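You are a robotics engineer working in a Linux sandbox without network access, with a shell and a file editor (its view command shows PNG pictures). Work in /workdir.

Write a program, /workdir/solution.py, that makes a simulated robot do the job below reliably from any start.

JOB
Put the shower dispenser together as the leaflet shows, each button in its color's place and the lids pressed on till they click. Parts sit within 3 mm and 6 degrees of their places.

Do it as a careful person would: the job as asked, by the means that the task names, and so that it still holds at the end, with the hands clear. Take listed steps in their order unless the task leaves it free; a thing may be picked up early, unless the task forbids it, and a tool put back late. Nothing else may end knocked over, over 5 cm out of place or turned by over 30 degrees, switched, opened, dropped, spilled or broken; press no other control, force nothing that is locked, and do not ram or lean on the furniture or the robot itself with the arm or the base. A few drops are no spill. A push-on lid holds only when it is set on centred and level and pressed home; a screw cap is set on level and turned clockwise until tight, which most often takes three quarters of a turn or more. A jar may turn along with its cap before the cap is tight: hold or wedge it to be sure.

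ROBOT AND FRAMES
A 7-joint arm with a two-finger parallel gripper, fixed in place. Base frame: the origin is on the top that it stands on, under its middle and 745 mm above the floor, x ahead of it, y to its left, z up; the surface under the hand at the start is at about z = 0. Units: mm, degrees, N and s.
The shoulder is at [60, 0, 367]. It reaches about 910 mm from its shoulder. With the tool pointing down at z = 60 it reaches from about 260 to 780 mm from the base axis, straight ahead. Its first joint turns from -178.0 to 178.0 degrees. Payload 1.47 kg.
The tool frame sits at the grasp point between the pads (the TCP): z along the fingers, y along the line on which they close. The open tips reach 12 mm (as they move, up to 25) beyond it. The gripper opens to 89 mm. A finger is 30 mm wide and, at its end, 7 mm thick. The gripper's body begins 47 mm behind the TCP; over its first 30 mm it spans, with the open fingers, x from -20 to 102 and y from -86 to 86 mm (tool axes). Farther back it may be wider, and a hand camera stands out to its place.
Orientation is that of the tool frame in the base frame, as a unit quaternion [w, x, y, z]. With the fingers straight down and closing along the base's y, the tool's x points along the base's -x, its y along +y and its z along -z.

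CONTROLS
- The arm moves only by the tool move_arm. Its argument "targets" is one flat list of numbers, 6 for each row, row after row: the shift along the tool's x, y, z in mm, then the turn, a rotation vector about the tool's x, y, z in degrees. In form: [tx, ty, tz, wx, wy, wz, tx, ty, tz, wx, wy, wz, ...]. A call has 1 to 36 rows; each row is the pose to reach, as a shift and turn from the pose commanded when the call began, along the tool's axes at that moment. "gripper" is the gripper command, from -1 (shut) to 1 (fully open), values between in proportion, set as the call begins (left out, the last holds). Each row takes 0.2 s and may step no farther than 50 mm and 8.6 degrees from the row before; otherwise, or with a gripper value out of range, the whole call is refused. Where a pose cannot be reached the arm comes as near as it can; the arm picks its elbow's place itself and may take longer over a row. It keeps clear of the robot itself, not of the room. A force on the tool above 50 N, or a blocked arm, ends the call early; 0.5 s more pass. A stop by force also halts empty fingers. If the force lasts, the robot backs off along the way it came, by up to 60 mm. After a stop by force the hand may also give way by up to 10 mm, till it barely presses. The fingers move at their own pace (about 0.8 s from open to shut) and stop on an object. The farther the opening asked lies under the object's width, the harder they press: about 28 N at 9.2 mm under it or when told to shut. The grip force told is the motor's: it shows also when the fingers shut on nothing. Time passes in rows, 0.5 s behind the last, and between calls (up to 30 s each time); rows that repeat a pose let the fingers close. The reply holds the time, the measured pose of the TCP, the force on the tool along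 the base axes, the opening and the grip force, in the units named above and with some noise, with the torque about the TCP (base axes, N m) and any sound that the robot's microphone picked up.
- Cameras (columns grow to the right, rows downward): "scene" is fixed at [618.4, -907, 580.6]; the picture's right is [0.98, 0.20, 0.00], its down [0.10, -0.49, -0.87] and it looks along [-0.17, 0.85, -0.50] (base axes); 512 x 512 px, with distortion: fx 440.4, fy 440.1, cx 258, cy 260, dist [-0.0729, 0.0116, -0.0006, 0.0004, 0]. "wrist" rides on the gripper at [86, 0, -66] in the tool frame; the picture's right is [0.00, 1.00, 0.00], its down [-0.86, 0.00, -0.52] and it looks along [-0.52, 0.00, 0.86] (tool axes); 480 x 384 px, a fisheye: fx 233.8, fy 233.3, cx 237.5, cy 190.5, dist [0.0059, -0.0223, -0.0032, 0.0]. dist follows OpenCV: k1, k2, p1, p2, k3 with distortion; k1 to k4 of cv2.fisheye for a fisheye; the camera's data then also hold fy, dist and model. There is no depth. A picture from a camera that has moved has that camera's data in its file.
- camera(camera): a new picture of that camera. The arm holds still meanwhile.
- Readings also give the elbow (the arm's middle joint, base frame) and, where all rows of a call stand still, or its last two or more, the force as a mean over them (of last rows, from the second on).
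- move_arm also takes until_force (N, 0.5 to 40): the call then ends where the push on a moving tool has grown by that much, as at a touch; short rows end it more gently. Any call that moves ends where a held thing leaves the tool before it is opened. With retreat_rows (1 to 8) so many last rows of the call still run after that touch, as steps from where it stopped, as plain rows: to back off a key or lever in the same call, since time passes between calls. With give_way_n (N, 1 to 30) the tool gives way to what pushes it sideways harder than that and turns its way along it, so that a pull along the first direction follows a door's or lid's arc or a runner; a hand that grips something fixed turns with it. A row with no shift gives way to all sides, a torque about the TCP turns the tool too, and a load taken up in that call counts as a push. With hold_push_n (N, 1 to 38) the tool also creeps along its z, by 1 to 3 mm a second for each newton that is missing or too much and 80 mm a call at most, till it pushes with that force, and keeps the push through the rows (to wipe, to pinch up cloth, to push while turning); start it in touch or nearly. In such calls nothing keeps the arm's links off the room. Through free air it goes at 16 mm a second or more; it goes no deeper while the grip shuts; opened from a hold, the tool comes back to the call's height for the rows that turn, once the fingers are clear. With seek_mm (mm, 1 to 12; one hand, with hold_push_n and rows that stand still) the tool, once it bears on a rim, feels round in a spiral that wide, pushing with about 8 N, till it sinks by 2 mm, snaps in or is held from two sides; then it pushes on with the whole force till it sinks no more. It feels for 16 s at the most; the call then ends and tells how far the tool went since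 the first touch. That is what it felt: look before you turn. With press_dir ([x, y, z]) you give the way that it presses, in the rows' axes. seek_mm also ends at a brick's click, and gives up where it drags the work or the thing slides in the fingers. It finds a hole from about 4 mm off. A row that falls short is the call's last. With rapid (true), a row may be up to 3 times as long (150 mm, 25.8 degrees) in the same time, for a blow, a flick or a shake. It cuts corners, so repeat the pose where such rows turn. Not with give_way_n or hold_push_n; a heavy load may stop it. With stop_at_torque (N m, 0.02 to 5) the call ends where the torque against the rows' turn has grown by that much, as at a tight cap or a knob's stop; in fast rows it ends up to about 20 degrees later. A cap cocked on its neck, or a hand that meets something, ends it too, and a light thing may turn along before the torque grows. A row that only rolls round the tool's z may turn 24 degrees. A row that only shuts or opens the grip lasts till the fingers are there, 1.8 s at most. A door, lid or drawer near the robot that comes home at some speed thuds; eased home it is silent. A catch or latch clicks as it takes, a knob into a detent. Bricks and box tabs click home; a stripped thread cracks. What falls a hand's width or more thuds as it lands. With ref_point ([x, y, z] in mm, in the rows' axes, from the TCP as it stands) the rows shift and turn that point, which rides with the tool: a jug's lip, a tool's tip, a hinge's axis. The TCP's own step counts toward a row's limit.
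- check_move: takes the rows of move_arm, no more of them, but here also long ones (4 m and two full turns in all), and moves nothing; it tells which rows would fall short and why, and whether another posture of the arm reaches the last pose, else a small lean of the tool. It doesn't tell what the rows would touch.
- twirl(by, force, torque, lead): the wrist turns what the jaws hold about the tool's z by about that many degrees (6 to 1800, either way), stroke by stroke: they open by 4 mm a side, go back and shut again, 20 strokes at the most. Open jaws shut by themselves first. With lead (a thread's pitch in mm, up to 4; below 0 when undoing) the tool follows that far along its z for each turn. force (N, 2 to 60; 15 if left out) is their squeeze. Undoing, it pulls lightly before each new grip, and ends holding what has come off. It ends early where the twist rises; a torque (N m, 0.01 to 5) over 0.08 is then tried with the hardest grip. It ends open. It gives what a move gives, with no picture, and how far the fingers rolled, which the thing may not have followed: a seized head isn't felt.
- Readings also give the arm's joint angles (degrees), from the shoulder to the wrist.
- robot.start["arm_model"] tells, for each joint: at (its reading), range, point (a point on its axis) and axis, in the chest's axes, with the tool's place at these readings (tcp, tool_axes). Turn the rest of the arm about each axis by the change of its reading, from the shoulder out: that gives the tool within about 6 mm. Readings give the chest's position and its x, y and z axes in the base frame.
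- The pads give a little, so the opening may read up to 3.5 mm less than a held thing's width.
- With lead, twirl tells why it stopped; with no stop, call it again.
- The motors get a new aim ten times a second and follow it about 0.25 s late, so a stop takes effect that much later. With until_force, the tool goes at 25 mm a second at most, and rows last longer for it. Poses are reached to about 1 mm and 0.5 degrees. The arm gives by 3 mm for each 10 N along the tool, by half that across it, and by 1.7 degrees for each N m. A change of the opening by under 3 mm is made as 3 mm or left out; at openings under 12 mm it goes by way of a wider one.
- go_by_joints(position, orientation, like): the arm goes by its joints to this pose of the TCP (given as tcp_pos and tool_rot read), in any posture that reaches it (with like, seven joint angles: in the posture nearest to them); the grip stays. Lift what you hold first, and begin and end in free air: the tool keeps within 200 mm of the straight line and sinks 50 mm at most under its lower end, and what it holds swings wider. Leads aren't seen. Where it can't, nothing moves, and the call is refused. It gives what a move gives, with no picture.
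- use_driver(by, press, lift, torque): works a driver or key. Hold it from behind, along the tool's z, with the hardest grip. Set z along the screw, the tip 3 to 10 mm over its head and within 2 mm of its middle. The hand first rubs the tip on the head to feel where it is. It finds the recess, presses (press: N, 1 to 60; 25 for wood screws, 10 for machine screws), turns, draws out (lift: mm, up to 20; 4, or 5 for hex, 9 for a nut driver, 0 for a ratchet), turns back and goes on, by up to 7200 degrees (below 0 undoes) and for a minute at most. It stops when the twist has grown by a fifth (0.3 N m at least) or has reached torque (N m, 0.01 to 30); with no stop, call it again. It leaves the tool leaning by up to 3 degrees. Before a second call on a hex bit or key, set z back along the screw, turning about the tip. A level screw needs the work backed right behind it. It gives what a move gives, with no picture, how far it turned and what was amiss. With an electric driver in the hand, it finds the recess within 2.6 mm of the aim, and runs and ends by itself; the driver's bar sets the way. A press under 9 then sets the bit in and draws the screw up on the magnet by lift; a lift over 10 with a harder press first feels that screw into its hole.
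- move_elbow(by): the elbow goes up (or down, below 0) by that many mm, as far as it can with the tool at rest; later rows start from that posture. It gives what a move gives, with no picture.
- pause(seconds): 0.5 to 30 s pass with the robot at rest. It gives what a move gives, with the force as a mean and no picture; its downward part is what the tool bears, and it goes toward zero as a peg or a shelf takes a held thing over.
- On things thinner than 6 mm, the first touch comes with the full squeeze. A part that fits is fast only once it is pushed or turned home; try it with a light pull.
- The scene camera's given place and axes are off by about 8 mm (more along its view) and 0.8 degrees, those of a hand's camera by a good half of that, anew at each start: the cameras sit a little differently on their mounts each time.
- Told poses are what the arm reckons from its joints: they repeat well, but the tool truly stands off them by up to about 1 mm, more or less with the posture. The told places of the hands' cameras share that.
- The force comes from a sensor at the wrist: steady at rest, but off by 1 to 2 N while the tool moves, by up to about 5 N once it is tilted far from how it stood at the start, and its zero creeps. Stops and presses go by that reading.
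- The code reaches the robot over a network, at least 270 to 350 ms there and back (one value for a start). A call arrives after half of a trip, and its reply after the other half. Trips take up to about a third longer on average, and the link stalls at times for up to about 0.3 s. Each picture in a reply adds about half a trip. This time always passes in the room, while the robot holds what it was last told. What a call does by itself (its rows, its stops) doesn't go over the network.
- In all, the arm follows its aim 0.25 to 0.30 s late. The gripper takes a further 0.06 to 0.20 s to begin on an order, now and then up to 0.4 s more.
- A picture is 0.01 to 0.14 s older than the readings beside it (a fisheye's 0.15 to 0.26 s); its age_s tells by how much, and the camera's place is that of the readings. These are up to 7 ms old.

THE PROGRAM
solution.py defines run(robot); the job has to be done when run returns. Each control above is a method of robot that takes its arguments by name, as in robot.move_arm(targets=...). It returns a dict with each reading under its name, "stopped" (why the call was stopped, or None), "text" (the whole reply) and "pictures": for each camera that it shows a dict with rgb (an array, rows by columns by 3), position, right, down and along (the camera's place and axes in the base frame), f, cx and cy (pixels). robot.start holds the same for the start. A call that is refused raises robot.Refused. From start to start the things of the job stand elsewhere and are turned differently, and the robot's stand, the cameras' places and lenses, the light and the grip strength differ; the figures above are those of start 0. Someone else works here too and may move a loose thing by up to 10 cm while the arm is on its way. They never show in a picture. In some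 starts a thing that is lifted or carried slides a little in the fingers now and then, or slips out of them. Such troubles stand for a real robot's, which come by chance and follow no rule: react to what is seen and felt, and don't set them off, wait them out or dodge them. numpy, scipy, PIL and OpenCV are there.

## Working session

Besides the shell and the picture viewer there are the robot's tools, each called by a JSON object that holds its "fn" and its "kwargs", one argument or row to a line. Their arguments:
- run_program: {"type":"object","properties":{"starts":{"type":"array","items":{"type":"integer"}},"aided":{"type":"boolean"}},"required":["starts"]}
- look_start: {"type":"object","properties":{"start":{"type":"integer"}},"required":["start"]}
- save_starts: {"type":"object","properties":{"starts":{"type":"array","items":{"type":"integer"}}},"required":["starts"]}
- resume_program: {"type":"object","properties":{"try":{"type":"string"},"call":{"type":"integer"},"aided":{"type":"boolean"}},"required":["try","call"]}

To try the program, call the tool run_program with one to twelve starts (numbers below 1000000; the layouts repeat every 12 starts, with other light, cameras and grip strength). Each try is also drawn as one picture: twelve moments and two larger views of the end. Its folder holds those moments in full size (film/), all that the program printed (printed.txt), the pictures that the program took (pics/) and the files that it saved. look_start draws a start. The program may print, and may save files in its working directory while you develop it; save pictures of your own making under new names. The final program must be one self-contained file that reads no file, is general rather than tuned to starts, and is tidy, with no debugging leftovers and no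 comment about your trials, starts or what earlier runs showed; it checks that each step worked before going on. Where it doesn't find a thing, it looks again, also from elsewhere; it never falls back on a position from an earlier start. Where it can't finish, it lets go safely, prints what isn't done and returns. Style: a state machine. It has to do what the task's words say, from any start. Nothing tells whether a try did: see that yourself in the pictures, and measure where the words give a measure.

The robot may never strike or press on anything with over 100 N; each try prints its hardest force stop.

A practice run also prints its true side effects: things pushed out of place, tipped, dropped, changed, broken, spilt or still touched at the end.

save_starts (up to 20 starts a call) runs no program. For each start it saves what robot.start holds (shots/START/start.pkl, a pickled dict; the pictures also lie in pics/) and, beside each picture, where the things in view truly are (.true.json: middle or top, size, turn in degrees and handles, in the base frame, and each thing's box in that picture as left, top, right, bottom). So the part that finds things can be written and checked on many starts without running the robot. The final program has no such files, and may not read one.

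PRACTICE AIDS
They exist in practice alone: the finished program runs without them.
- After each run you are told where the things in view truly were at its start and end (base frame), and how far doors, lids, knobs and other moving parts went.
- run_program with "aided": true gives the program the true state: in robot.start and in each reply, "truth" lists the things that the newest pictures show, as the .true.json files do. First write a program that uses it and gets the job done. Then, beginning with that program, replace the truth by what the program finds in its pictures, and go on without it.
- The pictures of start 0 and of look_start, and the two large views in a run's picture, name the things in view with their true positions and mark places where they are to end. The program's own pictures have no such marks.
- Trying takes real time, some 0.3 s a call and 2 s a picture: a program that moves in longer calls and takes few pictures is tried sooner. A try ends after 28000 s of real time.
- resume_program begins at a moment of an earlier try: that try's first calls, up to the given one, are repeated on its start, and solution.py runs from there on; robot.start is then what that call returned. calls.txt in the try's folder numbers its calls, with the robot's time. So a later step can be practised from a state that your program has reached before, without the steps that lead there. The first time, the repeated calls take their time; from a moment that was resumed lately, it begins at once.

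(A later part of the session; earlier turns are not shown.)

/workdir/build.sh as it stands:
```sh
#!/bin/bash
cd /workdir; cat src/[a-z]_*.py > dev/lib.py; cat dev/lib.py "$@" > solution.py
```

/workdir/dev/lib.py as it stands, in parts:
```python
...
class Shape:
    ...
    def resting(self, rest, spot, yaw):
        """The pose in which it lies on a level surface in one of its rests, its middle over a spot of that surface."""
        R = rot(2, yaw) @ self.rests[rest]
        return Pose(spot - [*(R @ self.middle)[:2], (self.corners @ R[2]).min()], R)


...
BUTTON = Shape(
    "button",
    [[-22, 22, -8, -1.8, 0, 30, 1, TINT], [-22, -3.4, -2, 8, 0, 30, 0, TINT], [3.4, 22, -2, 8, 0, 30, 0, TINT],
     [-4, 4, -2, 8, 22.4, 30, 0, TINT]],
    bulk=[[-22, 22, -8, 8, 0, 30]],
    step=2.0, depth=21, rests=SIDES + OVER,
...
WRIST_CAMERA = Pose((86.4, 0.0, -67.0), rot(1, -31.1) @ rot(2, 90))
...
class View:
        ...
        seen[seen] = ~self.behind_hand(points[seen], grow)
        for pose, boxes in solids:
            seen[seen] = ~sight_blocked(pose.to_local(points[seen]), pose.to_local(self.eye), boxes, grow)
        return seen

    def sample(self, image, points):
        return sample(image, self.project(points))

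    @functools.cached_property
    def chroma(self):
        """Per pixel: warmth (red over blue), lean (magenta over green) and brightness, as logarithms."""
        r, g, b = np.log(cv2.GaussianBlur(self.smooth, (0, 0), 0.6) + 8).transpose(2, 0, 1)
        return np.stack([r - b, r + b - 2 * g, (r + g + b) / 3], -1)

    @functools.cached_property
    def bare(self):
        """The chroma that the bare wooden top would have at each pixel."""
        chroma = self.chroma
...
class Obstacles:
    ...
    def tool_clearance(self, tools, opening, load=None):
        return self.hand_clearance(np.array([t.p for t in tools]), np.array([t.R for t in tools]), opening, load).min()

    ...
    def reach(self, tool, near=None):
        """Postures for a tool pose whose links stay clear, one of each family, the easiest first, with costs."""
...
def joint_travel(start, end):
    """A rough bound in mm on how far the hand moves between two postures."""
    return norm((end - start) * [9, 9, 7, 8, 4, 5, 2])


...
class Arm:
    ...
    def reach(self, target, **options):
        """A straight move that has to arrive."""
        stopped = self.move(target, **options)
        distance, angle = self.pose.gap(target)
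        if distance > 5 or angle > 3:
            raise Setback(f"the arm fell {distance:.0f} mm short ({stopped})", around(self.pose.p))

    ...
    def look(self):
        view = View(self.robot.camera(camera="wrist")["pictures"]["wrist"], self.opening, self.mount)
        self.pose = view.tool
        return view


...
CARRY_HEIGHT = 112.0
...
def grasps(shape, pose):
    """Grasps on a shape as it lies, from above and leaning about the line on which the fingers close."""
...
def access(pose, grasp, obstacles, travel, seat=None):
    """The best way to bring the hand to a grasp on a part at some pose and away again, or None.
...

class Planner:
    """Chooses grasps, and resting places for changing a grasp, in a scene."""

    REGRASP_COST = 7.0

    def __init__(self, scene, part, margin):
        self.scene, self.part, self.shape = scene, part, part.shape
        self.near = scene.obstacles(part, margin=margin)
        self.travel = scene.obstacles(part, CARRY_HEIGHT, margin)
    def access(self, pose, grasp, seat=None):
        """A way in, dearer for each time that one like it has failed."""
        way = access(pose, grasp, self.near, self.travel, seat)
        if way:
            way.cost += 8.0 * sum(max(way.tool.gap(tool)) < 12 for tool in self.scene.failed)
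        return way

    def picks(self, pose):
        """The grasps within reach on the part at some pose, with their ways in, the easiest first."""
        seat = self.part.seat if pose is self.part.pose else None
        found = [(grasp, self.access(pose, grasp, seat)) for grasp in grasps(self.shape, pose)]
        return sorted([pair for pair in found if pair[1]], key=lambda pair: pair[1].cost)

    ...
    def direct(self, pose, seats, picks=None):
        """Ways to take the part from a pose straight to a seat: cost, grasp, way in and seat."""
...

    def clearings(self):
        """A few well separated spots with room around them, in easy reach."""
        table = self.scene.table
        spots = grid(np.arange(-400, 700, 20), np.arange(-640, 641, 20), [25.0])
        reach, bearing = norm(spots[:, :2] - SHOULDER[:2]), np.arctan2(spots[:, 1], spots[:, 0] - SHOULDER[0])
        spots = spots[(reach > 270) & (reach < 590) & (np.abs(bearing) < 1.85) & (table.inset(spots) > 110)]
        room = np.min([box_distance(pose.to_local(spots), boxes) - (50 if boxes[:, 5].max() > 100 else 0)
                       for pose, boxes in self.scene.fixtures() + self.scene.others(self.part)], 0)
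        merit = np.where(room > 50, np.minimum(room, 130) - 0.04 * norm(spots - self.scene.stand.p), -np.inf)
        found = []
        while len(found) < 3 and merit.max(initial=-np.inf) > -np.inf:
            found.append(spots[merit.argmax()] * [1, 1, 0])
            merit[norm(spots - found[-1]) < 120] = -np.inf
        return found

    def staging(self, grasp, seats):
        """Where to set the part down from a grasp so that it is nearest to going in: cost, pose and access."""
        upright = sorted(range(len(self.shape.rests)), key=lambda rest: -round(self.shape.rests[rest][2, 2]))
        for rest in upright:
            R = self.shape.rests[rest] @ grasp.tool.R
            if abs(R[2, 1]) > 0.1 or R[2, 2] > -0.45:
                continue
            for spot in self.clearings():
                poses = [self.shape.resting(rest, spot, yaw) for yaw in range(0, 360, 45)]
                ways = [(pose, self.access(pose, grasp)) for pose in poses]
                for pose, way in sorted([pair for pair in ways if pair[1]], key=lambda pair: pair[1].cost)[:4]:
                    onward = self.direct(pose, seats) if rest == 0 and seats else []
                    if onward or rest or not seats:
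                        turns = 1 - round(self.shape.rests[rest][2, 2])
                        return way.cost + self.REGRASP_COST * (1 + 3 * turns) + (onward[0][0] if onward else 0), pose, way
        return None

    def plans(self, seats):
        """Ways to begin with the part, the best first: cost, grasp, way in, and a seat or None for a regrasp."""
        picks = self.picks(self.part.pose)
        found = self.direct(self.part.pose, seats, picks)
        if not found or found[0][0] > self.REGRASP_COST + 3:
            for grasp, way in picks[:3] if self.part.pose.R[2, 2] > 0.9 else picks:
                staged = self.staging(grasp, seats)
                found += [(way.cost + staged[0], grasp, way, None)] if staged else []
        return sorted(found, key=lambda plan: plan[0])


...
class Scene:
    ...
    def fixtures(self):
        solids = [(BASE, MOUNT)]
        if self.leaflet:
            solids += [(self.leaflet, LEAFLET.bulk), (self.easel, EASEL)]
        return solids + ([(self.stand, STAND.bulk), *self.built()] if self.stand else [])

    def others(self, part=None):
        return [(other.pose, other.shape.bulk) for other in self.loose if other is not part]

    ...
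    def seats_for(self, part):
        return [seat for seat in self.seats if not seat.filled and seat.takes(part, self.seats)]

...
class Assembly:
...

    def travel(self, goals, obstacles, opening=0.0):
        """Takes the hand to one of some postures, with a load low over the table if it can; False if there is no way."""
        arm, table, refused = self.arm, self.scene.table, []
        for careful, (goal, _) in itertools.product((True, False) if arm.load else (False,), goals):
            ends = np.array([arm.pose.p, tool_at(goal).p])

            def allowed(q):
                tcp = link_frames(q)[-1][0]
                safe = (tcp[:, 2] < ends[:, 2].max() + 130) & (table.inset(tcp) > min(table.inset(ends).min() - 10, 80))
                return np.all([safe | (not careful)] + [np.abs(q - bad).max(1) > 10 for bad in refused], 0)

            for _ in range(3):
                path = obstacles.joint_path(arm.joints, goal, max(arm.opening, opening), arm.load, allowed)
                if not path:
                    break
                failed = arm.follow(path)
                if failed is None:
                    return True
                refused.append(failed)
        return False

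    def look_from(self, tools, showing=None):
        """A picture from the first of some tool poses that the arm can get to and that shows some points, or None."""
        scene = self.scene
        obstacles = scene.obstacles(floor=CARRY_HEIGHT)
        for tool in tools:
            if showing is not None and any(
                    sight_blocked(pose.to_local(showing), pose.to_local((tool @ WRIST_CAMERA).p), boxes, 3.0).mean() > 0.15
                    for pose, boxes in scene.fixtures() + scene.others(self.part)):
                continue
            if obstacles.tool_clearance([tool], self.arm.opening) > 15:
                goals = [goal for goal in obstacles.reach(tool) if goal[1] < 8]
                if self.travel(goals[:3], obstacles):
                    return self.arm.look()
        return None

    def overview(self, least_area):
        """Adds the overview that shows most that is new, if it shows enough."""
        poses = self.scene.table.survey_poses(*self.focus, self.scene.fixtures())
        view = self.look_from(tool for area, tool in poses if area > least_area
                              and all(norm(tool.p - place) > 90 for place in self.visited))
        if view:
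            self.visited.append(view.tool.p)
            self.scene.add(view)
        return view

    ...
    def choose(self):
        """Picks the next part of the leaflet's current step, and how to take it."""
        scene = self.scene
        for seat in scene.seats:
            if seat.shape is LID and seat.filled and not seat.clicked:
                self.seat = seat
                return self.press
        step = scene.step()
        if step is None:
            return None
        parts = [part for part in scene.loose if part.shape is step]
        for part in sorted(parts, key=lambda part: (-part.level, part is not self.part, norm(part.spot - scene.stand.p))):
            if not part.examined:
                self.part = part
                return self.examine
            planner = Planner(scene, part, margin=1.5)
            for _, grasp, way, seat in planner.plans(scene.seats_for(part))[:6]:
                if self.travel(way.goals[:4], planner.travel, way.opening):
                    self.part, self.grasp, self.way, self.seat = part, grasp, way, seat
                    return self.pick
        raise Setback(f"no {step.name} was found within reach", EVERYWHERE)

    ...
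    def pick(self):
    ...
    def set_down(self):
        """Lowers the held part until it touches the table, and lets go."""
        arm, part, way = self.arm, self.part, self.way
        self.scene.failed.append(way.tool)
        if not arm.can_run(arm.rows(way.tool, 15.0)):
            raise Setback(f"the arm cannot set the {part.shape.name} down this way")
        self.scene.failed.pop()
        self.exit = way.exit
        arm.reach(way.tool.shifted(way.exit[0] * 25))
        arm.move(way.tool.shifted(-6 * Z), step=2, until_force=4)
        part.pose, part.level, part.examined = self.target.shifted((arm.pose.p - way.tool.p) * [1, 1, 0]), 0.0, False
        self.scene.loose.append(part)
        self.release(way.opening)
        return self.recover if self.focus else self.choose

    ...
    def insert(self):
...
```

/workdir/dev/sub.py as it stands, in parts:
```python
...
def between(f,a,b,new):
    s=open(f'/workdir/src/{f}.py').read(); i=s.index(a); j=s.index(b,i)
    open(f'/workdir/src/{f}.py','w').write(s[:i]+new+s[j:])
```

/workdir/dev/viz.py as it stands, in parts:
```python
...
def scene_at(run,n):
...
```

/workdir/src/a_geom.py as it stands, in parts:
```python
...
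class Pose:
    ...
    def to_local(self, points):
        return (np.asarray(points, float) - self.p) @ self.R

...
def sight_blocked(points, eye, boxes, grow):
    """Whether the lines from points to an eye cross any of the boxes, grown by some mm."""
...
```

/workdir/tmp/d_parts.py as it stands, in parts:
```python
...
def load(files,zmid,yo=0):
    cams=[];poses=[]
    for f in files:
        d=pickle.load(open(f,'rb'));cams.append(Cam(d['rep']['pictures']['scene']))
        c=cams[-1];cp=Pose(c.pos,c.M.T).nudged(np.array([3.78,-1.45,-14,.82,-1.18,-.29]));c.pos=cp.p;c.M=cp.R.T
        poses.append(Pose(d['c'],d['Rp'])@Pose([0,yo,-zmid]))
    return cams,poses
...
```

```bash
cd /workdir && cat src/j_scene.py
```

```text
# ---------------------------------------------------------------- what is where

ON_STAND = np.array([1.5, 1.5, 2.0, 1.0, 1.0, 2.0])
ASTRAY = np.array([4.0, 4.0, 4.0, 6.0, 6.0, 8.0])
GROUND = np.array([[-3000, 3000, -3000, 3000, -100, 0]], float)


class Seat:
    """A part's place on the stand. The part first meets its guides `entry` mm above it.

    It is brought there at the height `hover`, pushed home with `press` N at most, and lowered
    no farther than to `stop` mm above it."""

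    def __init__(self, shape, bay, y, z, entry, hover, press, stop):
        self.shape, self.bay, self.entry, self.hover, self.press, self.stop = shape, bay, entry, hover, press, stop
        self.local = Pose((BAYS[bay], y, z))
        self.hue = None
        self.filled = self.clicked = False

    def tipped(self, angle):
        """The part's pose on the stand when the pump of its bay tips forward."""
        hinge = Pose((BAYS[self.bay], SEAT_Y - 20, SEAT_Z))
        return hinge @ Pose(R=rot(0, angle)) @ hinge.inv() @ self.local

    def strays(self):
        """Poses on the stand in which the part may have come to rest beside its place."""
        if self.shape is BUTTON:
            return [self.tipped(angle) for angle in (15, 26, 37, 48)] + [self.local.shifted(self.entry * Z)]
        yaws = (0, 22, 45, -22) if self.shape is LID else (0, 15, -15)
        return [self.local @ Pose.flat(x, y, yaw, min(self.entry, 8))
                for x, y, yaw in grid([0, -8, 8], [0, -8, 8], yaws)] + [self.local.shifted(self.entry * Z)]

    def takes(self, part, seats):
        if part.shape is not self.shape or part.hue is None:
            return part.shape is self.shape
        return self is max((seat for seat in seats if seat.hue is not None), key=lambda seat: seat.hue @ part.hue)

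    def __str__(self):
        return f"{('left', 'middle', 'right')[self.bay]} {self.shape.name}"


class Scene:
    """The table, the stand with its seats in the leaflet's order, the leaflet and the loose parts."""

    def __init__(self):
        self.table = TableMap()
        self.views = []
        self.stand = self.leaflet = None
        self.loose = []
        self.failed = []
        self.seats = [Seat(shape, bay, *place) for shape, *place in (
            (PUMP, SEAT_Y, SEAT_Z, 6.0, 140.0, 6.0, -5.0),
            (BUTTON, SEAT_Y - 47.1, SEAT_Z + 6.6, 22.7, 135.0, 1.5, 0.4),
            (CHAMBER, SEAT_Y, SEAT_Z + 34, 36.0, 185.0, 8.0, -5.0),
            (LID, SEAT_Y, SEAT_Z + 117.2, 6.8, 215.0, 26.0, -5.0)) for bay in range(3)]

    @property
    def easel(self):
        return self.leaflet @ LEAFLET_ON_EASEL.inv()

    def built(self):
        return [(self.stand @ seat.local, seat.shape.bulk) for seat in self.seats if seat.filled]

    def fixtures(self):
        solids = [(BASE, MOUNT)]
        if self.leaflet:
            solids += [(self.leaflet, LEAFLET.bulk), (self.easel, EASEL)]
        return solids + ([(self.stand, STAND.bulk), *self.built()] if self.stand else [])

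    def others(self, part=None):
        return [(other.pose, other.shape.bulk) for other in self.loose if other is not part]

    def around_part(self, part=None):
        """What hides a loose part, or shows beside it."""
        return self.screens() if part and part.level else self.fixtures() + self.others(part) + [self.table.surround()]

    def obstacles(self, without=None, floor=1.0, margin=1.5):
        """Everything but one loose part; until the leaflet and the stand are found, all under their height."""
        solids = [(BASE, GROUND, floor if self.leaflet and self.stand else 290.0)]
        solids += [(pose, boxes, margin) for pose, boxes in self.fixtures() + self.others(without)]
        return Obstacles(solids + [(self.table.frame, self.table.walls(), 0.0)])

    def seats_for(self, part):
        return [seat for seat in self.seats if not seat.filled and seat.takes(part, self.seats)]

    def unmoved(self, shape, pose, least):
        """Whether the stand or the leaflet has been found, and no picture tells against its pose."""
        if not pose:
            return False
        solids = [(BASE, MOUNT)] + (self.built() if self.stand else [])
        views = [view for view in self.views if view.sees(pose.to_world(shape.corners), solids).mean() > 0.6]
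        return not views or agreement(shape, fit(shape, pose, views, solids), views, solids)[0] > least

    def refit_stand(self, views):
        stand = fit(STAND, self.stand, views, [(BASE, MOUNT), *self.built()], FLAT)
        if agreement(STAND, stand, views, [(BASE, MOUNT), *self.built()])[0] < 0.4:
            raise Setback("the stand is not where it was seen", around(self.stand.p))
        self.stand = stand

    def screens(self, without=None):
        """What hides things on the stand."""
        return [(BASE, MOUNT), (self.stand, STAND.boxes[:3])] + [
            (self.stand @ seat.local, seat.shape.boxes) for seat in self.seats if seat.filled and seat is not without]

    def seated(self, seat, views):
        """How well pictures show a part sitting in a seat, from 0 to 1."""
        target = self.stand @ seat.local
        pose = fit(seat.shape, target, views, self.screens(seat), spread=ON_STAND, frame=target)
        distance, angle = target.gap(pose)
        return agreement(seat.shape, pose, views, self.screens(seat))[0] * (distance < 4 and angle < 5)

    def find_stray(self, seat, views):
        """How well pictures show the part of a seat lying beside its place, and that part."""
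        best = (0.0, None)
        for pose in [self.stand @ local for local in seat.strays()]:
            pose = fit(seat.shape, pose, views, self.screens(seat), spread=ASTRAY, frame=pose, reaches=(6, 4, 3, 2, 1.5))
            if max((self.stand @ seat.local).gap(pose)) > 4:
                share = agreement(seat.shape, pose, views, self.screens(seat))[0]
                best = max(best, (share, Part(seat.shape, pose, SEAT_Z, seat)), key=lambda trial: trial[0])
        return best

    def review(self, views):
        """Brings up to date which seats are filled and what lies astray on the stand."""
        self.loose = [part for part in self.loose if not part.level]
        step = self.step()
        for seat in reversed(self.seats):
            covers = [other for other in self.seats if other.filled and other.shape is CHAMBER]
            covers += [part.seat for part in self.loose if part.seat]
            sought = seat.shape is step and any(other.shape is step for other in self.missing())
            if (seat.filled or sought) and not (seat.shape is PUMP and any(other.bay == seat.bay for other in covers)):
                share = self.seated(seat, views)
                stray_share, stray = self.find_stray(seat, views) if share < 0.5 else (0.0, None)
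                astray = stray_share > max(share + 0.1, 0.4)
                seat.filled = not astray and share > (0.38 if seat.filled else 0.47)
                seat.clicked &= seat.filled
                self.loose += [stray] * int(astray)
        if any(seat.shape is BUTTON for seat in self.missing()):
            self.search_plate(views)

    def search_plate(self, views):
        """Looks for a button that has fallen onto the plate in front of the pumps."""
        spots = self.stand.to_world(grid(np.arange(-116, 117, 4), np.arange(-62, -15, 4), [PLATE_Z]))
        seen = np.array([view.sees(spots + 8 * Z, self.screens()) for view in views])
        vivid = (seen * [view.sample(view.vivid, spots + 8 * Z) for view in views]).sum(0) / (seen.sum(0) + 1)
        part = vivid.max() > 0.4 and recognise(spots[vivid.argmax()], views, self.screens(), [BUTTON])
        if part and any(seat.takes(part, self.seats) for seat in self.missing()):
            self.loose.append(part)

    def step(self):
        """The shape that the leaflet's current step is about, or None when all is in place."""
        return next((seat.shape for seat in self.seats if not seat.filled), None)

    def missing(self):
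        """The free seats for which no part is known to lie anywhere."""
        free = [seat for seat in self.seats if not seat.filled]
        for part in self.loose:
            taken = next((seat for seat in free if seat.takes(part, self.seats)), None)
            free = [seat for seat in free if seat is not taken]
        return free

    def add(self, view):
        self.views.append(view)
        self.table.add(view, self.fixtures())

    def redraw(self, mount):
        self.table.forget()
        for view in self.views:
            view.set_mount(mount)
            self.table.add(view, self.fixtures())

    def footprint(self, pose, boxes, margin):
        near = np.flatnonzero(norm(self.table.points - pose.p) < 400)
        heights = np.array([[0, 0, 0], [0, 0, 15], [0, 0, 30]])
        covered = np.zeros(len(self.table.points), bool)
        covered[near] = box_distance(pose.to_local(self.table.points[near, None] + heights), boxes).min(1) < margin
        return covered

    def find_leaflet(self):
        self.leaflet, free = None, np.ones(len(self.table.points), bool)
        pose = self.table.match([-205, 205, 0, 130], [-235, 235, -30, 60], free) @ LEAFLET_ON_EASEL
        pose = fit(LEAFLET, pose, self.views, self.fixtures(), reaches=(10, 8, 6, 4, 3, 2))
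        self.leaflet = pose if agreement(LEAFLET, pose, self.views, self.fixtures())[0] > 0.3 else None
        return self.leaflet

    def find_stand(self, calibrate):
        """Finds the stand in the overviews, either way round."""
        self.stand, mount = None, self.views[0].mount
        free = ~self.footprint(self.easel, np.array([[-215, 215, 0, 300, 0, 10.0]]), 5)
        rough, best = self.table.match([-120, 120, -65, 65], [-140, 140, -85, 85], free), (0.35, None, mount)
        for yaw in (0, 180):
            pose = rough @ Pose.flat(0, 0, yaw)
            for _ in range(2):
                pose = fit(STAND, pose, self.views, self.fixtures(), FLAT, reaches=WIDE_REACHES, calibrate=calibrate)
            built = [(pose @ seat.local, seat.shape.bulk) for seat in self.seats if seat.filled]
            share = agreement(STAND, pose, self.views, self.fixtures() + built)[0]
            best = max(best, (share, pose, self.views[0].mount), key=lambda trial: trial[0])
            for view in self.views:
                view.set_mount(mount)
        _, self.stand, mount = best
        self.redraw(mount)
        return self.stand

    def read_leaflet(self, views):
        """Takes the buttons' colours, from left to right, from the leaflet's plan view."""
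        bars = [self.leaflet.to_world(grid(x + np.linspace(-14, 14, 15), [0], np.linspace(34, 54, 11))) for x in PLAN_BARS]
        solids = [solid for solid in self.fixtures() if solid[1] is not EASEL and solid[0] is not self.leaflet]
        views = [view for view in views if view.sees(np.vstack(bars), solids).all()
                 and unit(self.leaflet.to_local(view.eye))[1] < -0.3]
        for view in sorted(views, key=lambda view: norm(view.eye - bars[1][0])):
            hues = [hue([(view, bar)]) for bar in bars]
            if all(h is not None for h in hues) and all(a @ b < 0.8 for a, b in itertools.combinations(hues, 2)):
                for seat in self.seats:
                    seat.hue = hues[seat.bay] if seat.shape is BUTTON else None
                return True
        return False

    def find_parts(self, focus, radius):
        """Makes out the loose parts anew around a focus, and wherever else the top is covered by something unknown."""
        table = self.table
        cells = [norm(table.points - part.spot).argmin() for part in self.loose]
        self.loose = [part for part, cell in zip(self.loose, cells) if part.level or not table.looks[cell]
                      or table.covered[cell] > 0.5 and (norm(part.spot - focus) > radius or table.looks[cell] < 2)]
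        unknown = (table.covered > 0.5) & (table.looks > 0) & (table.inset(table.points) > 12)
        unknown &= ~self.footprint(self.stand, STAND.bulk[:1], 8) & ~self.footprint(self.easel, EASEL[:1], 8)
        for pose, boxes in self.others():
            unknown &= ~self.footprint(pose, boxes, 14)
        for _ in range(30):
            thickness = cv2.distanceTransform(unknown.reshape(table.shape).astype(np.uint8), cv2.DIST_L2, 5)
            thickness = cv2.blur(thickness, (3, 3)).ravel() * unknown
            if thickness.max() < 1.0 or not self.missing():
                break
            spot = table.points[thickness.argmax()] * [1, 1, 0]
            solids = self.around_part()
            part = recognise(spot, clearest(self.views, spot, solids, 3), solids)
            unknown &= norm(table.points - spot) > 18
            before = self.missing()
            if part and self.obstacles(floor=-50).clearance(part.pose.p[None], part.pose.R[None], part.shape.bulk)[0] > -6:
                self.loose.append(part)
                unknown &= ~self.footprint(part.pose, part.shape.bulk, 14)
                if self.missing() == before:
                    self.loose.pop()
```

```bash
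cd /workdir && grep -n -E "^(pick|carry|put_aside|set_down|examine|choose|recover|SETBACK|insert|verify)|parts |held|examine .* agree|locate .* agree" runs/029_start26/log.txt | sed -n 60,190p | cut -c1-190
```

```text
336:     locate button agree 0.93/100 at [183.1  -3.5   0.1] rot [0. 0.] yaw -87.1
339:     locate button agree 0.90/100 at [183.2  -3.7   0.2] rot [-0. -0.] yaw -87.1
344:carry t=477 button 
345:put_aside t=477 button 
346:SETBACK there is no way to put the button anywhere
347:recover t=477 button 
348:put_aside t=477 button 
356:set_down t=503 button 
362:choose t=514 button 
363:examine t=514 button 
370:choose t=525 button 
372:pick t=528 button right button
375:     locate button agree 0.90/85 at [  19.2 -559.9    0.1] rot [-0. -0.] yaw -179.8
378:     locate button agree 0.87/85 at [  19.5 -560.     0.1] rot [-0. -0.] yaw -179.8
382:   #278 541s move_arm  -> [  19.5 -559.4  152.4] F[ 0.1 -0.2  0.1] w33.3 stopped in row 6: the held thing left th heard: thud
383:SETBACK the button slipped out of the fingers
384:recover t=541 button right button
393:find_parts t=552 button right button
394:     parts [('chamber', 280, -767, -28), ('chamber', 384, -639, -178), ('chamber', 332, -539, -173), ('lid', 200, -692, -3), ('button', 252, 32, 87), ('lid', 217, -533, 10), ('lid', -5, 
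396:choose t=552 button right button
397:examine t=552 button right button
403:choose t=564 button right button
406:pick t=571 button right button
409:     locate button agree 0.89/85 at [  20.1 -558.1    0. ] rot [-0.  0.] yaw -179.4
412:     locate button agree 0.00/85 at [  20.1 -558.1   -0. ] rot [-0.  0.] yaw -179.4
413:SETBACK the button is not where it was seen
414:recover t=576 button right button
424:find_parts t=588 button right button
425:     parts [('chamber', 280, -767, -28), ('chamber', 384, -639, -178), ('chamber', 332, -539, -173), ('lid', 200, -692, -3), ('button', 252, 32, 87), ('lid', 217, -532, 10), ('lid', -5, 
427:choose t=588 button right button
428:examine t=588 button right button
435:choose t=604 button right button
441:pick t=618 button right button
444:     locate button agree 0.88/85 at [  93.5 -500.1    0.2] rot [-0. -0.] yaw -178.8
447:     locate button agree 0.87/85 at [  93.7 -500.    -0.1] rot [-0.  0.] yaw -178.5
451:   #321 630s move_arm  -> [  93.2 -500.1  152.4] F[ 0.3 -0.3  0.3] w0.0 stopped in row 6: the held thing left th
452:SETBACK the button slipped out of the fingers
453:recover t=630 button right button
477:find_parts t=654 button right button
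478:     parts [('chamber', 280, -767, -28), ('chamber', 384, -639, -178), ('chamber', 332, -539, -173), ('button', 252, 32, 87), ('lid', 200, -692, -3), ('lid', 217, -533, 10), ('lid', -6, 
480:choose t=654 button right button
481:examine t=654 button right button
489:choose t=672 button right button
493:pick t=682 button 
496:     locate button agree 0.93/85 at [  79.  -491.1    7.9] rot [-90.  -0.] yaw -175.2
499:     locate button agree 0.91/85 at [  78.8 -490.9    7.9] rot [-90.1  -0. ] yaw -175.3
504:carry t=694 button 
505:put_aside t=694 button 
507:set_down t=696 button 
513:choose t=706 button 
514:examine t=706 button 
520:choose t=712 button 
522:pick t=717 button 
525:     locate button agree 0.94/85 at [  20.3 -544.5    7.9] rot [-90.   0.] yaw -179.7
528:     locate button agree 0.94/85 at [  20.1 -544.4    7.7] rot [-90.1   0. ] yaw -179.7
533:carry t=729 button 
534:put_aside t=729 button 
536:set_down t=730 button 
542:choose t=741 button 
543:examine t=741 button 
550:choose t=752 button 
553:pick t=762 button 
556:     locate button agree 0.94/85 at [  20.4 -545.1    7.9] rot [-90.  -0.] yaw 179.6
559:     locate button agree 0.92/85 at [  20.2 -545.     7.9] rot [-90.1  -0. ] yaw 179.5
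564:carry t=774 button 
565:put_aside t=774 button 
567:set_down t=776 button 
573:choose t=786 button 
574:examine t=786 button 
580:choose t=792 button 
582:pick t=796 button 
585:     locate button agree 0.94/85 at [  20.2 -546.6    7.9] rot [-90.  -0.] yaw -179.9
588:     locate button agree 0.95/85 at [  20.1 -546.5    7.7] rot [-90.1  -0. ] yaw -179.9
593:carry t=809 button 
594:put_aside t=809 button 
596:set_down t=810 button 
602:choose t=820 button 
603:examine t=820 button 
609:choose t=826 button 
611:pick t=830 button 
614:     locate button agree 0.94/85 at [  20.1 -544.     7.7] rot [-90.   0.] yaw -179.6
617:     locate button agree 0.90/85 at [  20.  -543.8    7.8] rot [-90.1   0. ] yaw -179.6
622:carry t=843 button 
623:put_aside t=843 button 
625:set_down t=844 button 
631:choose t=855 button 
632:examine t=855 button 
638:choose t=860 button 
640:pick t=865 button 
643:     locate button agree 0.95/85 at [  20.6 -546.2    7.9] rot [-90.   0.] yaw -179.6
646:     locate button agree 0.90/85 at [  20.5 -545.9    7.9] rot [-90.1   0. ] yaw -179.6
651:carry t=878 button 
652:put_aside t=878 button 
654:set_down t=879 button 
660:choose t=889 button 
661:examine t=889 button 
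667:choose t=895 button 
669:pick t=900 button 
672:     locate button agree 0.95/85 at [  19.9 -545.1    7.8] rot [-90.   0.] yaw 179.9
675:     locate button agree 0.95/85 at [  19.9 -545.     7.7] rot [-90.1   0. ] yaw 179.9
680:carry t=912 button 
681:put_aside t=912 button 
683:set_down t=913 button 
689:choose t=924 button 
690:examine t=924 button 
697:choose t=931 button 
700:pick t=940 button 
703:     locate button agree 0.94/85 at [  20.4 -546.     8.2] rot [-90.  -0.] yaw 179.8
706:     locate button agree 0.93/85 at [  20.4 -545.8    8. ] rot [-90.1  -0. ] yaw 179.9
711:carry t=952 button 
712:put_aside t=952 button 
714:set_down t=954 button 
720:choose t=964 button 
721:examine t=964 button 
728:choose t=974 button 
731:pick t=983 button 
734:     locate button agree 0.93/85 at [  20.3 -545.5    7.8] rot [-90.   0.] yaw -180.0
737:     locate button agree 0.94/85 at [  20.3 -545.2    7.7] rot [-90.1   0. ] yaw -180.0
742:carry t=995 button 
743:put_aside t=995 button 
745:set_down t=996 button 
751:choose t=1007 button 
752:examine t=1007 button 
758:choose t=1012 button 
760:pick t=1017 button 
763:     locate button agree 0.95/85 at [  20.  -546.3    8. ] rot [-90.  -0.] yaw -180.0
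766:     locate button agree 0.94/85 at [  20.  -546.     7.7] rot [-90.1  -0. ] yaw 179.9
771:carry t=1030 button 
772:put_aside t=1030 button 
774:set_down t=1031 button 
780:choose t=1041 button 
```

```bash
cd /workdir && cat dev/viz.py dev/sub.py dev/rep.py; ls runs | tail -15; ls runs/029_start26
```

```text
import sys; sys.path.insert(0,'/workdir/dev')
from lib import *
import pickle, json, time, glob
np.set_printoptions(precision=2,suppress=True,linewidth=170)
def draw(view,shape,pose,solids=(),size=400,pad=20,text=None):
    m=Marks(view,shape,pose,2.0,solids); uv=view.project(pose.to_world(m.points))
    cs=view.project(pose.to_world(shape.corners)); cs=np.clip(cs,0,view.size)
    c=(cs.min(0)+cs.max(0))/2;k=size/(np.ptp(cs,axis=0).max()+pad);A=np.array([[k,0,size/2-k*c[0]],[0,k,size/2-k*c[1]]])
    im=cv2.warpAffine(view.rgb[:,:,::-1].copy(),A,(size,size),flags=cv2.INTER_CUBIC)
    for p,a in zip(uv*k+A[:,2],m.agreement): cv2.circle(im,(int(p[0]*16),int(p[1]*16)),18,(0,220,0) if a>.5 else (0,0,255),-1,cv2.LINE_AA,4)
    if text: cv2.putText(im,text,(4,16),0,0.5,(0,255,255),1,cv2.LINE_AA)
    return im
def mont(ims,f='tmp/a.png',n=4):
    ims=list(ims)
    while len(ims)%n: ims.append(ims[0]*0)
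    cv2.imwrite(f,np.vstack([np.hstack(ims[i:i+n]) for i in range(0,len(ims),n)]))
KINDS={'dispenser stand':(STAND,0),'pump':(PUMP,14),'soap chamber':(CHAMBER,-5),'chamber lid':(LID,0)}
def truth_pose(t):
    shape,dy=KINDS.get(t['name'],(BUTTON,0))
    return shape,Pose.flat(*t['centre'][:2],t['yaw'])@Pose((0,dy,0))
def truth(s):
    out={}
    for f in sum([glob.glob(f'/workdir/shots/{k}/pics/*.true.json') for k in range(s%12,32,12)],[]):
        for t in json.load(open(f))['things']: out[(t['name'],*t['centre'])]=t
    return list(out.values())
SHAPES={k.name:k for k in (STAND,PUMP,BUTTON,CHAMBER,LID)}
def load_log(run):
    L=pickle.load(open(f'/workdir/runs/{run}/log.pkl','rb'))
    for e in L: e['view']=View(e['pic'],e['opening'],e['mount'])
    return L
def true_near(e,shape,p):
    c=[(truth_pose(t)[1],t) for t in e['truth'] or [] if truth_pose(t)[0] is shape and t['name']!='leaflet']
    return min(c,key=lambda x:norm(x[0].p-p)) if c else (None,None)
def scene_at(run,n):
    St=pickle.load(open(f'/workdir/runs/{run}/states.pkl','rb')); d=St[n]; sc=Scene(); t=sc.table
    sc.stand,sc.leaflet,t.frame,t.half=Pose(*d['stand']),Pose(*d['leaflet']),Pose(*d['frame']),d['half']
    t.wood,t.open=(np.unpackbits(d[k])[:len(t.points)].astype(bool) for k in ('wood','open'))
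    for s,v in zip(sc.seats,d['seats']): s.filled,s.clicked,s.hue=v
    for name,p,h,e,k in d['loose']:
        part=Part(SHAPES[name],Pose(*p),0.0 if k is None else SEAT_Z,None if k is None else sc.seats[k]); part.hue,part.examined=h,e; sc.loose.append(part)
    return sc
def sub(f,a,b,n=1):
    s=open(f'/workdir/src/{f}.py').read()
    assert s.count(a)>=1,(f,a)
    if n==1: assert s.count(a)==1,(f,a,s.count(a))
    open(f'/workdir/src/{f}.py','w').write(s.replace(a,b))
def between(f,a,b,new):
    s=open(f'/workdir/src/{f}.py').read(); i=s.index(a); j=s.index(b,i)
    open(f'/workdir/src/{f}.py','w').write(s[:i]+new+s[j:])
import re,sys,glob
for f in sorted(sum([glob.glob(f'/workdir/runs/{a}*/log.txt') for a in sys.argv[1:]],[])):
    L=open(f).read().split('\n'); out=[]; st=''; n=0
    for i,l in enumerate(L):
        if l and l[0]!=' ' and not l.startswith('SETB'): st=l.split()[0]
        if l.startswith('insert'): n=0
        if st=='insert' and 'sight_seat stand' in l: n+=1
        if st=='verify' and 'seated' in l: w=l.split(); out.append(f"{w[1][0]}{float(w[3].split('/')[0])*100:.0f}"+('' if n==2 else f'x{n-1}'))
        if 'SLID' in l and (not out or out[-1][0]!='S'): out.append(f'S@{i}')
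        if l.startswith(('straighten','press','set_down')): out.append(f'{l.split()[0]}@{i}')
        if l.startswith('SETBACK'): out.append(f"[{l[8:].replace('the ','')[:34]}@{i}]")
        if l.startswith('     review'): out.append(f'<{l[12:90].strip()}>')
        if 'Traceback' in l: out.append(f'CRASH@{i}')
    print(f[14:-8],' '.join(out))
026_start21
026_start22
027_start23
027_start28
027_start29
027_start30
027_start33
027_start34
028_start0
029_start23
029_start25
029_start26
029_start27
029_start35
029_start46
calls.txt
film
film.png
log.pkl
log.txt
pics
printed.txt
solution.py
states.pkl
```

```bash
cd /workdir && export OMP_NUM_THREADS=1 && sed -n 520,552p runs/029_start26/log.txt | cut -c1-200; cat > dev/t40.py <<'E'
from viz import *
St=pickle.load(open('/workdir/runs/029_start26/states.pkl','rb')); print(sorted(St))
n=sorted(k for k in St if k>370)[1]
sc=scene_at('029_start26',n)
for p in sc.loose: print(p.shape.name,p.pose.p,p.pose.R[2],p.hue,p.examined)
print([ (str(s),s.filled) for s in sc.seats])
part=[p for p in sc.loose if p.shape is BUTTON and p.pose.R[2,2]<.5][0]
pl=Planner(sc,part,1.5); seats=sc.seats_for(part); print([str(s) for s in seats], pl.clearings())
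for g,w in pl.picks(part.pose):
    st=pl.staging(g,seats)
    print(g.width,(part.pose@g.tool).R[:,2],round(w.cost,1),st and (round(st[0],1),st[1].p,st[1].R[2]))
E
python dev/t40.py
```

```text
choose t=712 button 
   #362 717s go_by_joints  -> [  20.1 -563.2  150.6] F[ 0.3 -0.4  0.4] w60.3  q [-92, 42, -2, 85, 0, 68, -5]
pick t=717 button 
   #363 718s move_arm {'gripper': 0.34983127109111356} -> [  20.8 -563.8  150.4] F[ 0.3 -0.3  0.2] w60.3 
   #364 look 81 ['pick', 'run']
     locate button agree 0.94/85 at [  20.3 -544.5    7.9] rot [-90.   0.] yaw -179.7
   #366 721s move_arm  -> [  19.6 -564.    65.3] F[ 0.1 -0.2  0.2] w60.3 
   #367 look 82 ['pick', 'run']
     locate button agree 0.94/85 at [  20.1 -544.4    7.7] rot [-90.1   0. ] yaw -179.7
   #368 722s move_arm  -> [  20.8 -562.7   58.9] F[ 0.7 -0.2  0.6] w60.3 
   #369 725s move_arm {'until_force': 7} -> [  19.8 -563.6   30.2] F[ 0.3 -0.2  0.3] w60.3 
   #370 727s move_arm {'gripper': -1.0} -> [  19.9 -563.7   30.3] F[ 0.4 -0.2  0.5] w43.9 
   #371 729s move_arm  -> [  19.8 -563.1  150.6] F[ 0.2  0.  -0.1] w43.9 
carry t=729 button 
put_aside t=729 button 
   #372 730s go_by_joints  -> [  20.5 -563.8  150.4] F[ 0.1 -0.2 -0.1] w43.9  q [-95, 42, 1, 85, -2, 68, -3]
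set_down t=730 button 
   #374 732s move_arm  -> [  20.  -563.7   56.2] F[ 0.1 -0.1  0. ] w43.9 
   #375 736s move_arm {'until_force': 4} -> [  19.8 -564.9   30.1] F[0.1 0.  0.5] w43.9 stopped in row 16: the force on the tool
   #376 739s move_arm {'gripper': 0.34983127109111356} -> [  19.8 -563.8   30.1] F[ 0.2 -0.3  0.2] w60.3 
   #377 741s move_arm  -> [  19.7 -563.8  151.5] F[0.  0.  0.1] w60.3 
   state 377
choose t=741 button 
examine t=741 button 
   #378 743s go_by_joints  -> [  75.7 -560.3  150.9] F[ 0.1 -0.1  0.2] w60.3  q [-88, 30, 1, 106, -8, 44, -81]
   #379 look 83 ['look_from', 'examine']
   #380 750s go_by_joints  -> [ -32.6 -593.1  215. ] F[-0.1  0.   0.3] w60.3  q [-62, 29, -40, 110, 36, 35, 152]
   #381 752s go_by_joints  -> [  19.4 -505.7  150.6] F[ 0.  -0.2  0.2] w60.3  q [-54, 26, -41, 123, 31, 35, 153]
   #382 look 84 ['look_from', 'examine']
   state 382
choose t=752 button 
   #383 760s go_by_joints  -> [  28.1 -635.2  264.6] F[0.2 0.  0.1] w60.3  q [-89, 32, -7, 85, 11, 59, -4]
   #384 762s go_by_joints  -> [  19.5 -564.9  150.8] F[-0.1 -0.5  0. ] w60.3  q [-93, 42, -1, 85, 0, 68, -3]
[41, 46, 86, 96, 128, 136, 191, 195, 230, 235, 240, 263, 268, 284, 288, 302, 307, 333, 339, 357, 361, 377, 382, 399, 403, 419, 423, 439, 443, 459, 463, 479, 484, 501, 506, 523, 527, 543, 548, 565, 570, 587, 591, 607, 612, 629, 634, 651, 656, 673, 678, 695, 699, 715, 719, 735, 739, 755, 759, 775, 779, 795, 799, 815, 819, 835, 839, 855, 859, 875, 879, 900, 904, 920, 924, 940, 945, 962, 967, 984, 989, 1006, 1011, 1028, 1032, 1048, 1053, 1070, 1074, 1090, 1095, 1112, 1117, 1134, 1138, 1154, 1158, 1174, 1179, 1196, 1201, 1218, 1222, 1243, 1247, 1263, 1267, 1283, 1287]
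chamber [ 277.63 -770.92   -0.14] [ 0. -0.  1.] None False
chamber [ 383.62 -634.59   -0.05] [0. 0. 1.] None False
chamber [ 331.92 -534.34   -0.05] [-0. -0.  1.] None False
button [251.73  32.24   0.05] [-0. -0.  1.] [ 0.99 -0.12] False
lid [ 200.21 -692.19   -0.06] [0. 0. 1.] None False
lid [ 216.74 -533.01   -0.1 ] [ 0. -0.  1.] None False
lid [  -6.2  -395.21   -0.07] [ 0. -0.  1.] None False
button [  19.52 -545.66    8.  ] [ 0. -1.  0.] [-0.35 -0.94] True
[('left pump', np.True_), ('middle pump', np.True_), ('right pump', np.True_), ('left button', np.False_), ('middle button', np.True_), ('right button', np.False_), ('left chamber', False), ('middle chamber', False), ('right chamber', False), ('left lid', False), ('middle lid', False), ('right lid', False)]
['right button'] [array([  20., -560.,    0.]), array([-100., -560.,    0.]), array([  20., -280.,    0.])]
44.0 [ 0.    0.26 -0.97] 1.5 (np.float64(29.5), array([  20., -545.,    8.]), array([ 0., -1.,  0.]))
44.0 [-0.  0. -1.] 1.6 (np.float64(29.6), array([  20., -545.,    8.]), array([ 0., -1.,  0.]))
44.0 [-0.  0. -1.] 1.7 (np.float64(29.6), array([   9.39, -549.39,    8.  ]), array([ 0., -1.,  0.]))
44.0 [ 0.    0.5  -0.87] 2.5 (np.float64(30.5), array([  20., -545.,    8.]), array([ 0., -1.,  0.]))
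44.0 [ 0.    0.26 -0.97] 2.6 (np.float64(29.5), array([  30.61, -549.39,    8.  ]), array([ 0., -1.,  0.]))
44.0 [-0.   -0.26 -0.97] 4.4 (np.float64(29.5), array([  20., -575.,    8.]), array([ 0., -1.,  0.]))
44.0 [ 0.    0.5  -0.87] 4.5 (np.float64(30.5), array([  30.61, -549.39,    8.  ]), array([ 0., -1.,  0.]))
44.0 [-0.   -0.26 -0.97] 4.5 (np.float64(29.5), array([   9.39, -570.61,    8.  ]), array([ 0., -1.,  0.]))
44.0 [-0.   -0.5  -0.87] 5.3 (np.float64(30.5), array([   9.39, -570.61,    8.  ]), array([ 0., -1.,  0.]))
44.0 [-0.   -0.5  -0.87] 5.3 (np.float64(30.5), array([  20., -575.,    8.]), array([ 0., -1.,  0.]))
44.0 [-0.   -0.71 -0.71] 5.5 (np.float64(32.4), array([   5., -560.,    8.]), array([ 0., -1.,  0.]))
44.0 [-0.   -0.71 -0.71] 5.5 (np.float64(32.5), array([  35., -560.,    8.]), array([ 0., -1.,  0.]))
44.0 [-0.   -0.87 -0.5 ] 11.9 (np.float64(35.7), array([   9.39, -549.39,    8.  ]), array([ 0., -1.,  0.]))
```

```bash
cd /workdir && export OMP_NUM_THREADS=1 && cp -r src dev/src_029 && python - <<'E'
import sys; sys.path.insert(0,'dev'); from sub import *
between('i_grasp','    def staging(self, grasp, seats):','    def plans(self, seats):','''    def rests(self, grasp):
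        """The rests in which the part can be set down from a grasp, the most upright first."""
        heights = [(R @ grasp.tool.R)[2] for R in self.shape.rests]
        return sorted((rest for rest, (_, closing, fingers) in enumerate(heights) if abs(closing) < 0.1 and fingers < -0.45),
                      key=lambda rest: quarter_turns(self.shape.rests[rest]))

    def onward(self, pose, seats):
        """What it costs to take the part from a pose to a seat or, if it lies, up for a turn towards upright."""
        turns = quarter_turns(pose.R)
        if not turns:
            return min((plan[0] for plan in self.direct(pose, seats)), default=np.inf)
        ways = [self.access(pose, grasp) for grasp in grasps(self.shape, pose)
                if any(quarter_turns(self.shape.rests[rest]) < turns for rest in self.rests(grasp))]
        return min((way.cost for way in ways if way), default=np.inf) + 3 * self.REGRASP_COST * turns

    def staging(self, grasp, seats):
        """Where to set the part down from a grasp so that it is nearest to going in: cost, pose and access."""
        for rest, spot in itertools.product(self.rests(grasp), self.clearings):
            poses = [self.shape.resting(rest, spot, yaw) for yaw in range(0, 360, 45)]
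            ways = sorted([(pose, way) for pose in poses if (way := self.access(pose, grasp))], key=lambda pair: pair[1].cost)
            found = []
            for pose, way in ways:
                onward = self.onward(pose, seats) if seats else 0.0
                if onward < np.inf:
                    found.append((way.cost + self.REGRASP_COST + onward, pose, way))
                    if not rest:
                        break
            if found:
                return min(found, key=lambda staging: staging[0])
        return None

''')
sub('i_grasp','''    def clearings(self):''','''    @functools.cached_property
    def clearings(self):''')
sub('i_grasp','''class Planner:''','''def quarter_turns(R):
    """How many quarter turns a part is from standing upright."""
    return 1 - round(R[2, 2])


class Planner:''')
sub('i_grasp','''            for grasp, way in picks[:3] if self.part.pose.R[2, 2] > 0.9 else picks:
''','''            picks.sort(key=lambda pick: min([quarter_turns(self.shape.rests[rest]) for rest in self.rests(pick[0])], default=3))
            for grasp, way in picks[:4]:
''')
sub('i_grasp','dearer for each time that one like it has failed','dearer for each time that one like it has led nowhere')
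sub('k_job','''        self.scene.failed.pop()
        self.exit = way.exit
''','''        self.exit = way.exit
''')
sub('k_job','''        for careful, (goal, _) in itertools.product((True, False) if arm.load else (False,), goals):
''','''        goals = sorted(goals, key=lambda goal: goal[1] + joint_travel(arm.joints, goal[0]) / 600)[:count]
        for careful, (goal, _) in itertools.product((True, False) if arm.load else (False,), goals):
''')
sub('k_job','def travel(self, goals, obstacles, opening=0.0):','def travel(self, goals, obstacles, opening=0.0, count=4):')
sub('k_job','way.goals[:4]','way.goals')
between('k_job','    def look_from(','    def overview(','''    def look_from(self, tools, showing=None):
        """A picture from one of some tool poses, an early one if it is as easy to get to, that shows some points; or None."""
        scene = self.scene
        obstacles, screens = scene.obstacles(floor=CARRY_HEIGHT), scene.fixtures() + scene.others(self.part)

        def usable(tool):
            eye = (tool @ WRIST_CAMERA).p
            hidden = showing is not None and any(
                sight_blocked(pose.to_local(showing), pose.to_local(eye), boxes, 3.0).mean() > 0.15 for pose, boxes in screens)
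            return not hidden and obstacles.tool_clearance([tool], self.arm.opening) > 15

        reachable = filter(None, ([goal for goal in obstacles.reach(tool) if goal[1] < 8] for tool in tools if usable(tool)))
        while batch := list(itertools.islice(reachable, 6)):
            if self.travel([(q, cost + 0.7 * k) for k, goals in enumerate(batch) for q, cost in goals], obstacles, count=6):
                return self.arm.look()
        return None

''')
E
./build.sh dev/dbg.py; sed -i 's/pl.clearings()/pl.clearings/' dev/t40.py; cat >> dev/t40.py <<'E'
t=time.time(); P=pl.plans(seats); print(time.time()-t)
for c,g,w,s in P: print(round(c,1),(part.pose@g.tool).R[:,2],s)
st=pl.staging(P[0][1],seats); part.pose=st[1]; print(st[1].p,st[1].yaw)
pl=Planner(sc,part,1.5); t=time.time(); P=pl.plans(seats); print(time.time()-t)
for c,g,w,s in P: print(round(c,1),(part.pose@g.tool).R[:,2],s)
st=pl.staging(P[0][1],seats); part.pose=st[1]; print(st[1].p,st[1].R[2])
E
python dev/t40.py | tail -28
```

```text
button [  19.52 -545.66    8.  ] [ 0. -1.  0.] [-0.35 -0.94] True
[('left pump', np.True_), ('middle pump', np.True_), ('right pump', np.True_), ('left button', np.False_), ('middle button', np.True_), ('right button', np.False_), ('left chamber', False), ('middle chamber', False), ('right chamber', False), ('left lid', False), ('middle lid', False), ('right lid', False)]
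['right button'] [array([  20., -560.,    0.]), array([-100., -560.,    0.]), array([  20., -280.,    0.])]
44.0 [ 0.    0.26 -0.97] 1.5 (np.float64(32.0), array([  20., -545.,    8.]), array([ 0., -1.,  0.]))
44.0 [-0.  0. -1.] 1.6 (np.float64(32.1), array([  20., -545.,    8.]), array([ 0., -1.,  0.]))
44.0 [-0.  0. -1.] 1.7 (np.float64(32.2), array([  30.61, -549.39,    8.  ]), array([ 0., -1.,  0.]))
44.0 [ 0.    0.5  -0.87] 2.5 (np.float64(33.0), array([  20., -545.,    8.]), array([ 0., -1.,  0.]))
44.0 [ 0.    0.26 -0.97] 2.6 (np.float64(32.0), array([  30.61, -549.39,    8.  ]), array([ 0., -1.,  0.]))
44.0 [-0.   -0.26 -0.97] 4.4 (np.float64(32.1), array([   5., -560.,    8.]), array([ 0., -1.,  0.]))
44.0 [ 0.    0.5  -0.87] 4.5 (np.float64(33.0), array([  30.61, -549.39,    8.  ]), array([ 0., -1.,  0.]))
44.0 [-0.   -0.26 -0.97] 4.5 (np.float64(32.1), array([   5., -560.,    8.]), array([ 0., -1.,  0.]))
44.0 [-0.   -0.5  -0.87] 5.3 (np.float64(33.2), array([   5., -560.,    8.]), array([ 0., -1.,  0.]))
44.0 [-0.   -0.5  -0.87] 5.3 (np.float64(33.2), array([   5., -560.,    8.]), array([ 0., -1.,  0.]))
44.0 [-0.   -0.71 -0.71] 5.5 (np.float64(35.0), array([   5., -560.,    8.]), array([ 0., -1.,  0.]))
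44.0 [-0.   -0.71 -0.71] 5.5 (np.float64(35.1), array([  35., -560.,    8.]), array([ 0., -1.,  0.]))
44.0 [-0.   -0.87 -0.5 ] 11.9 (np.float64(38.2), array([   9.39, -549.39,    8.  ]), array([ 0., -1.,  0.]))
3.1495201587677
33.4 [ 0.    0.26 -0.97] None
33.8 [-0.  0. -1.] None
35.5 [ 0.    0.5  -0.87] None
37.5 [ 0.    0.5  -0.87] None
[  20. -545.    8.] 180.0
3.1096553802490234
33.4 [ 0.    0.26 -0.97] None
33.8 [-0.  0. -1.] None
35.4 [ 0.    0.5  -0.87] None
37.5 [ 0.    0.5  -0.87] None
[  20. -545.    8.] [ 0. -1.  0.]
```

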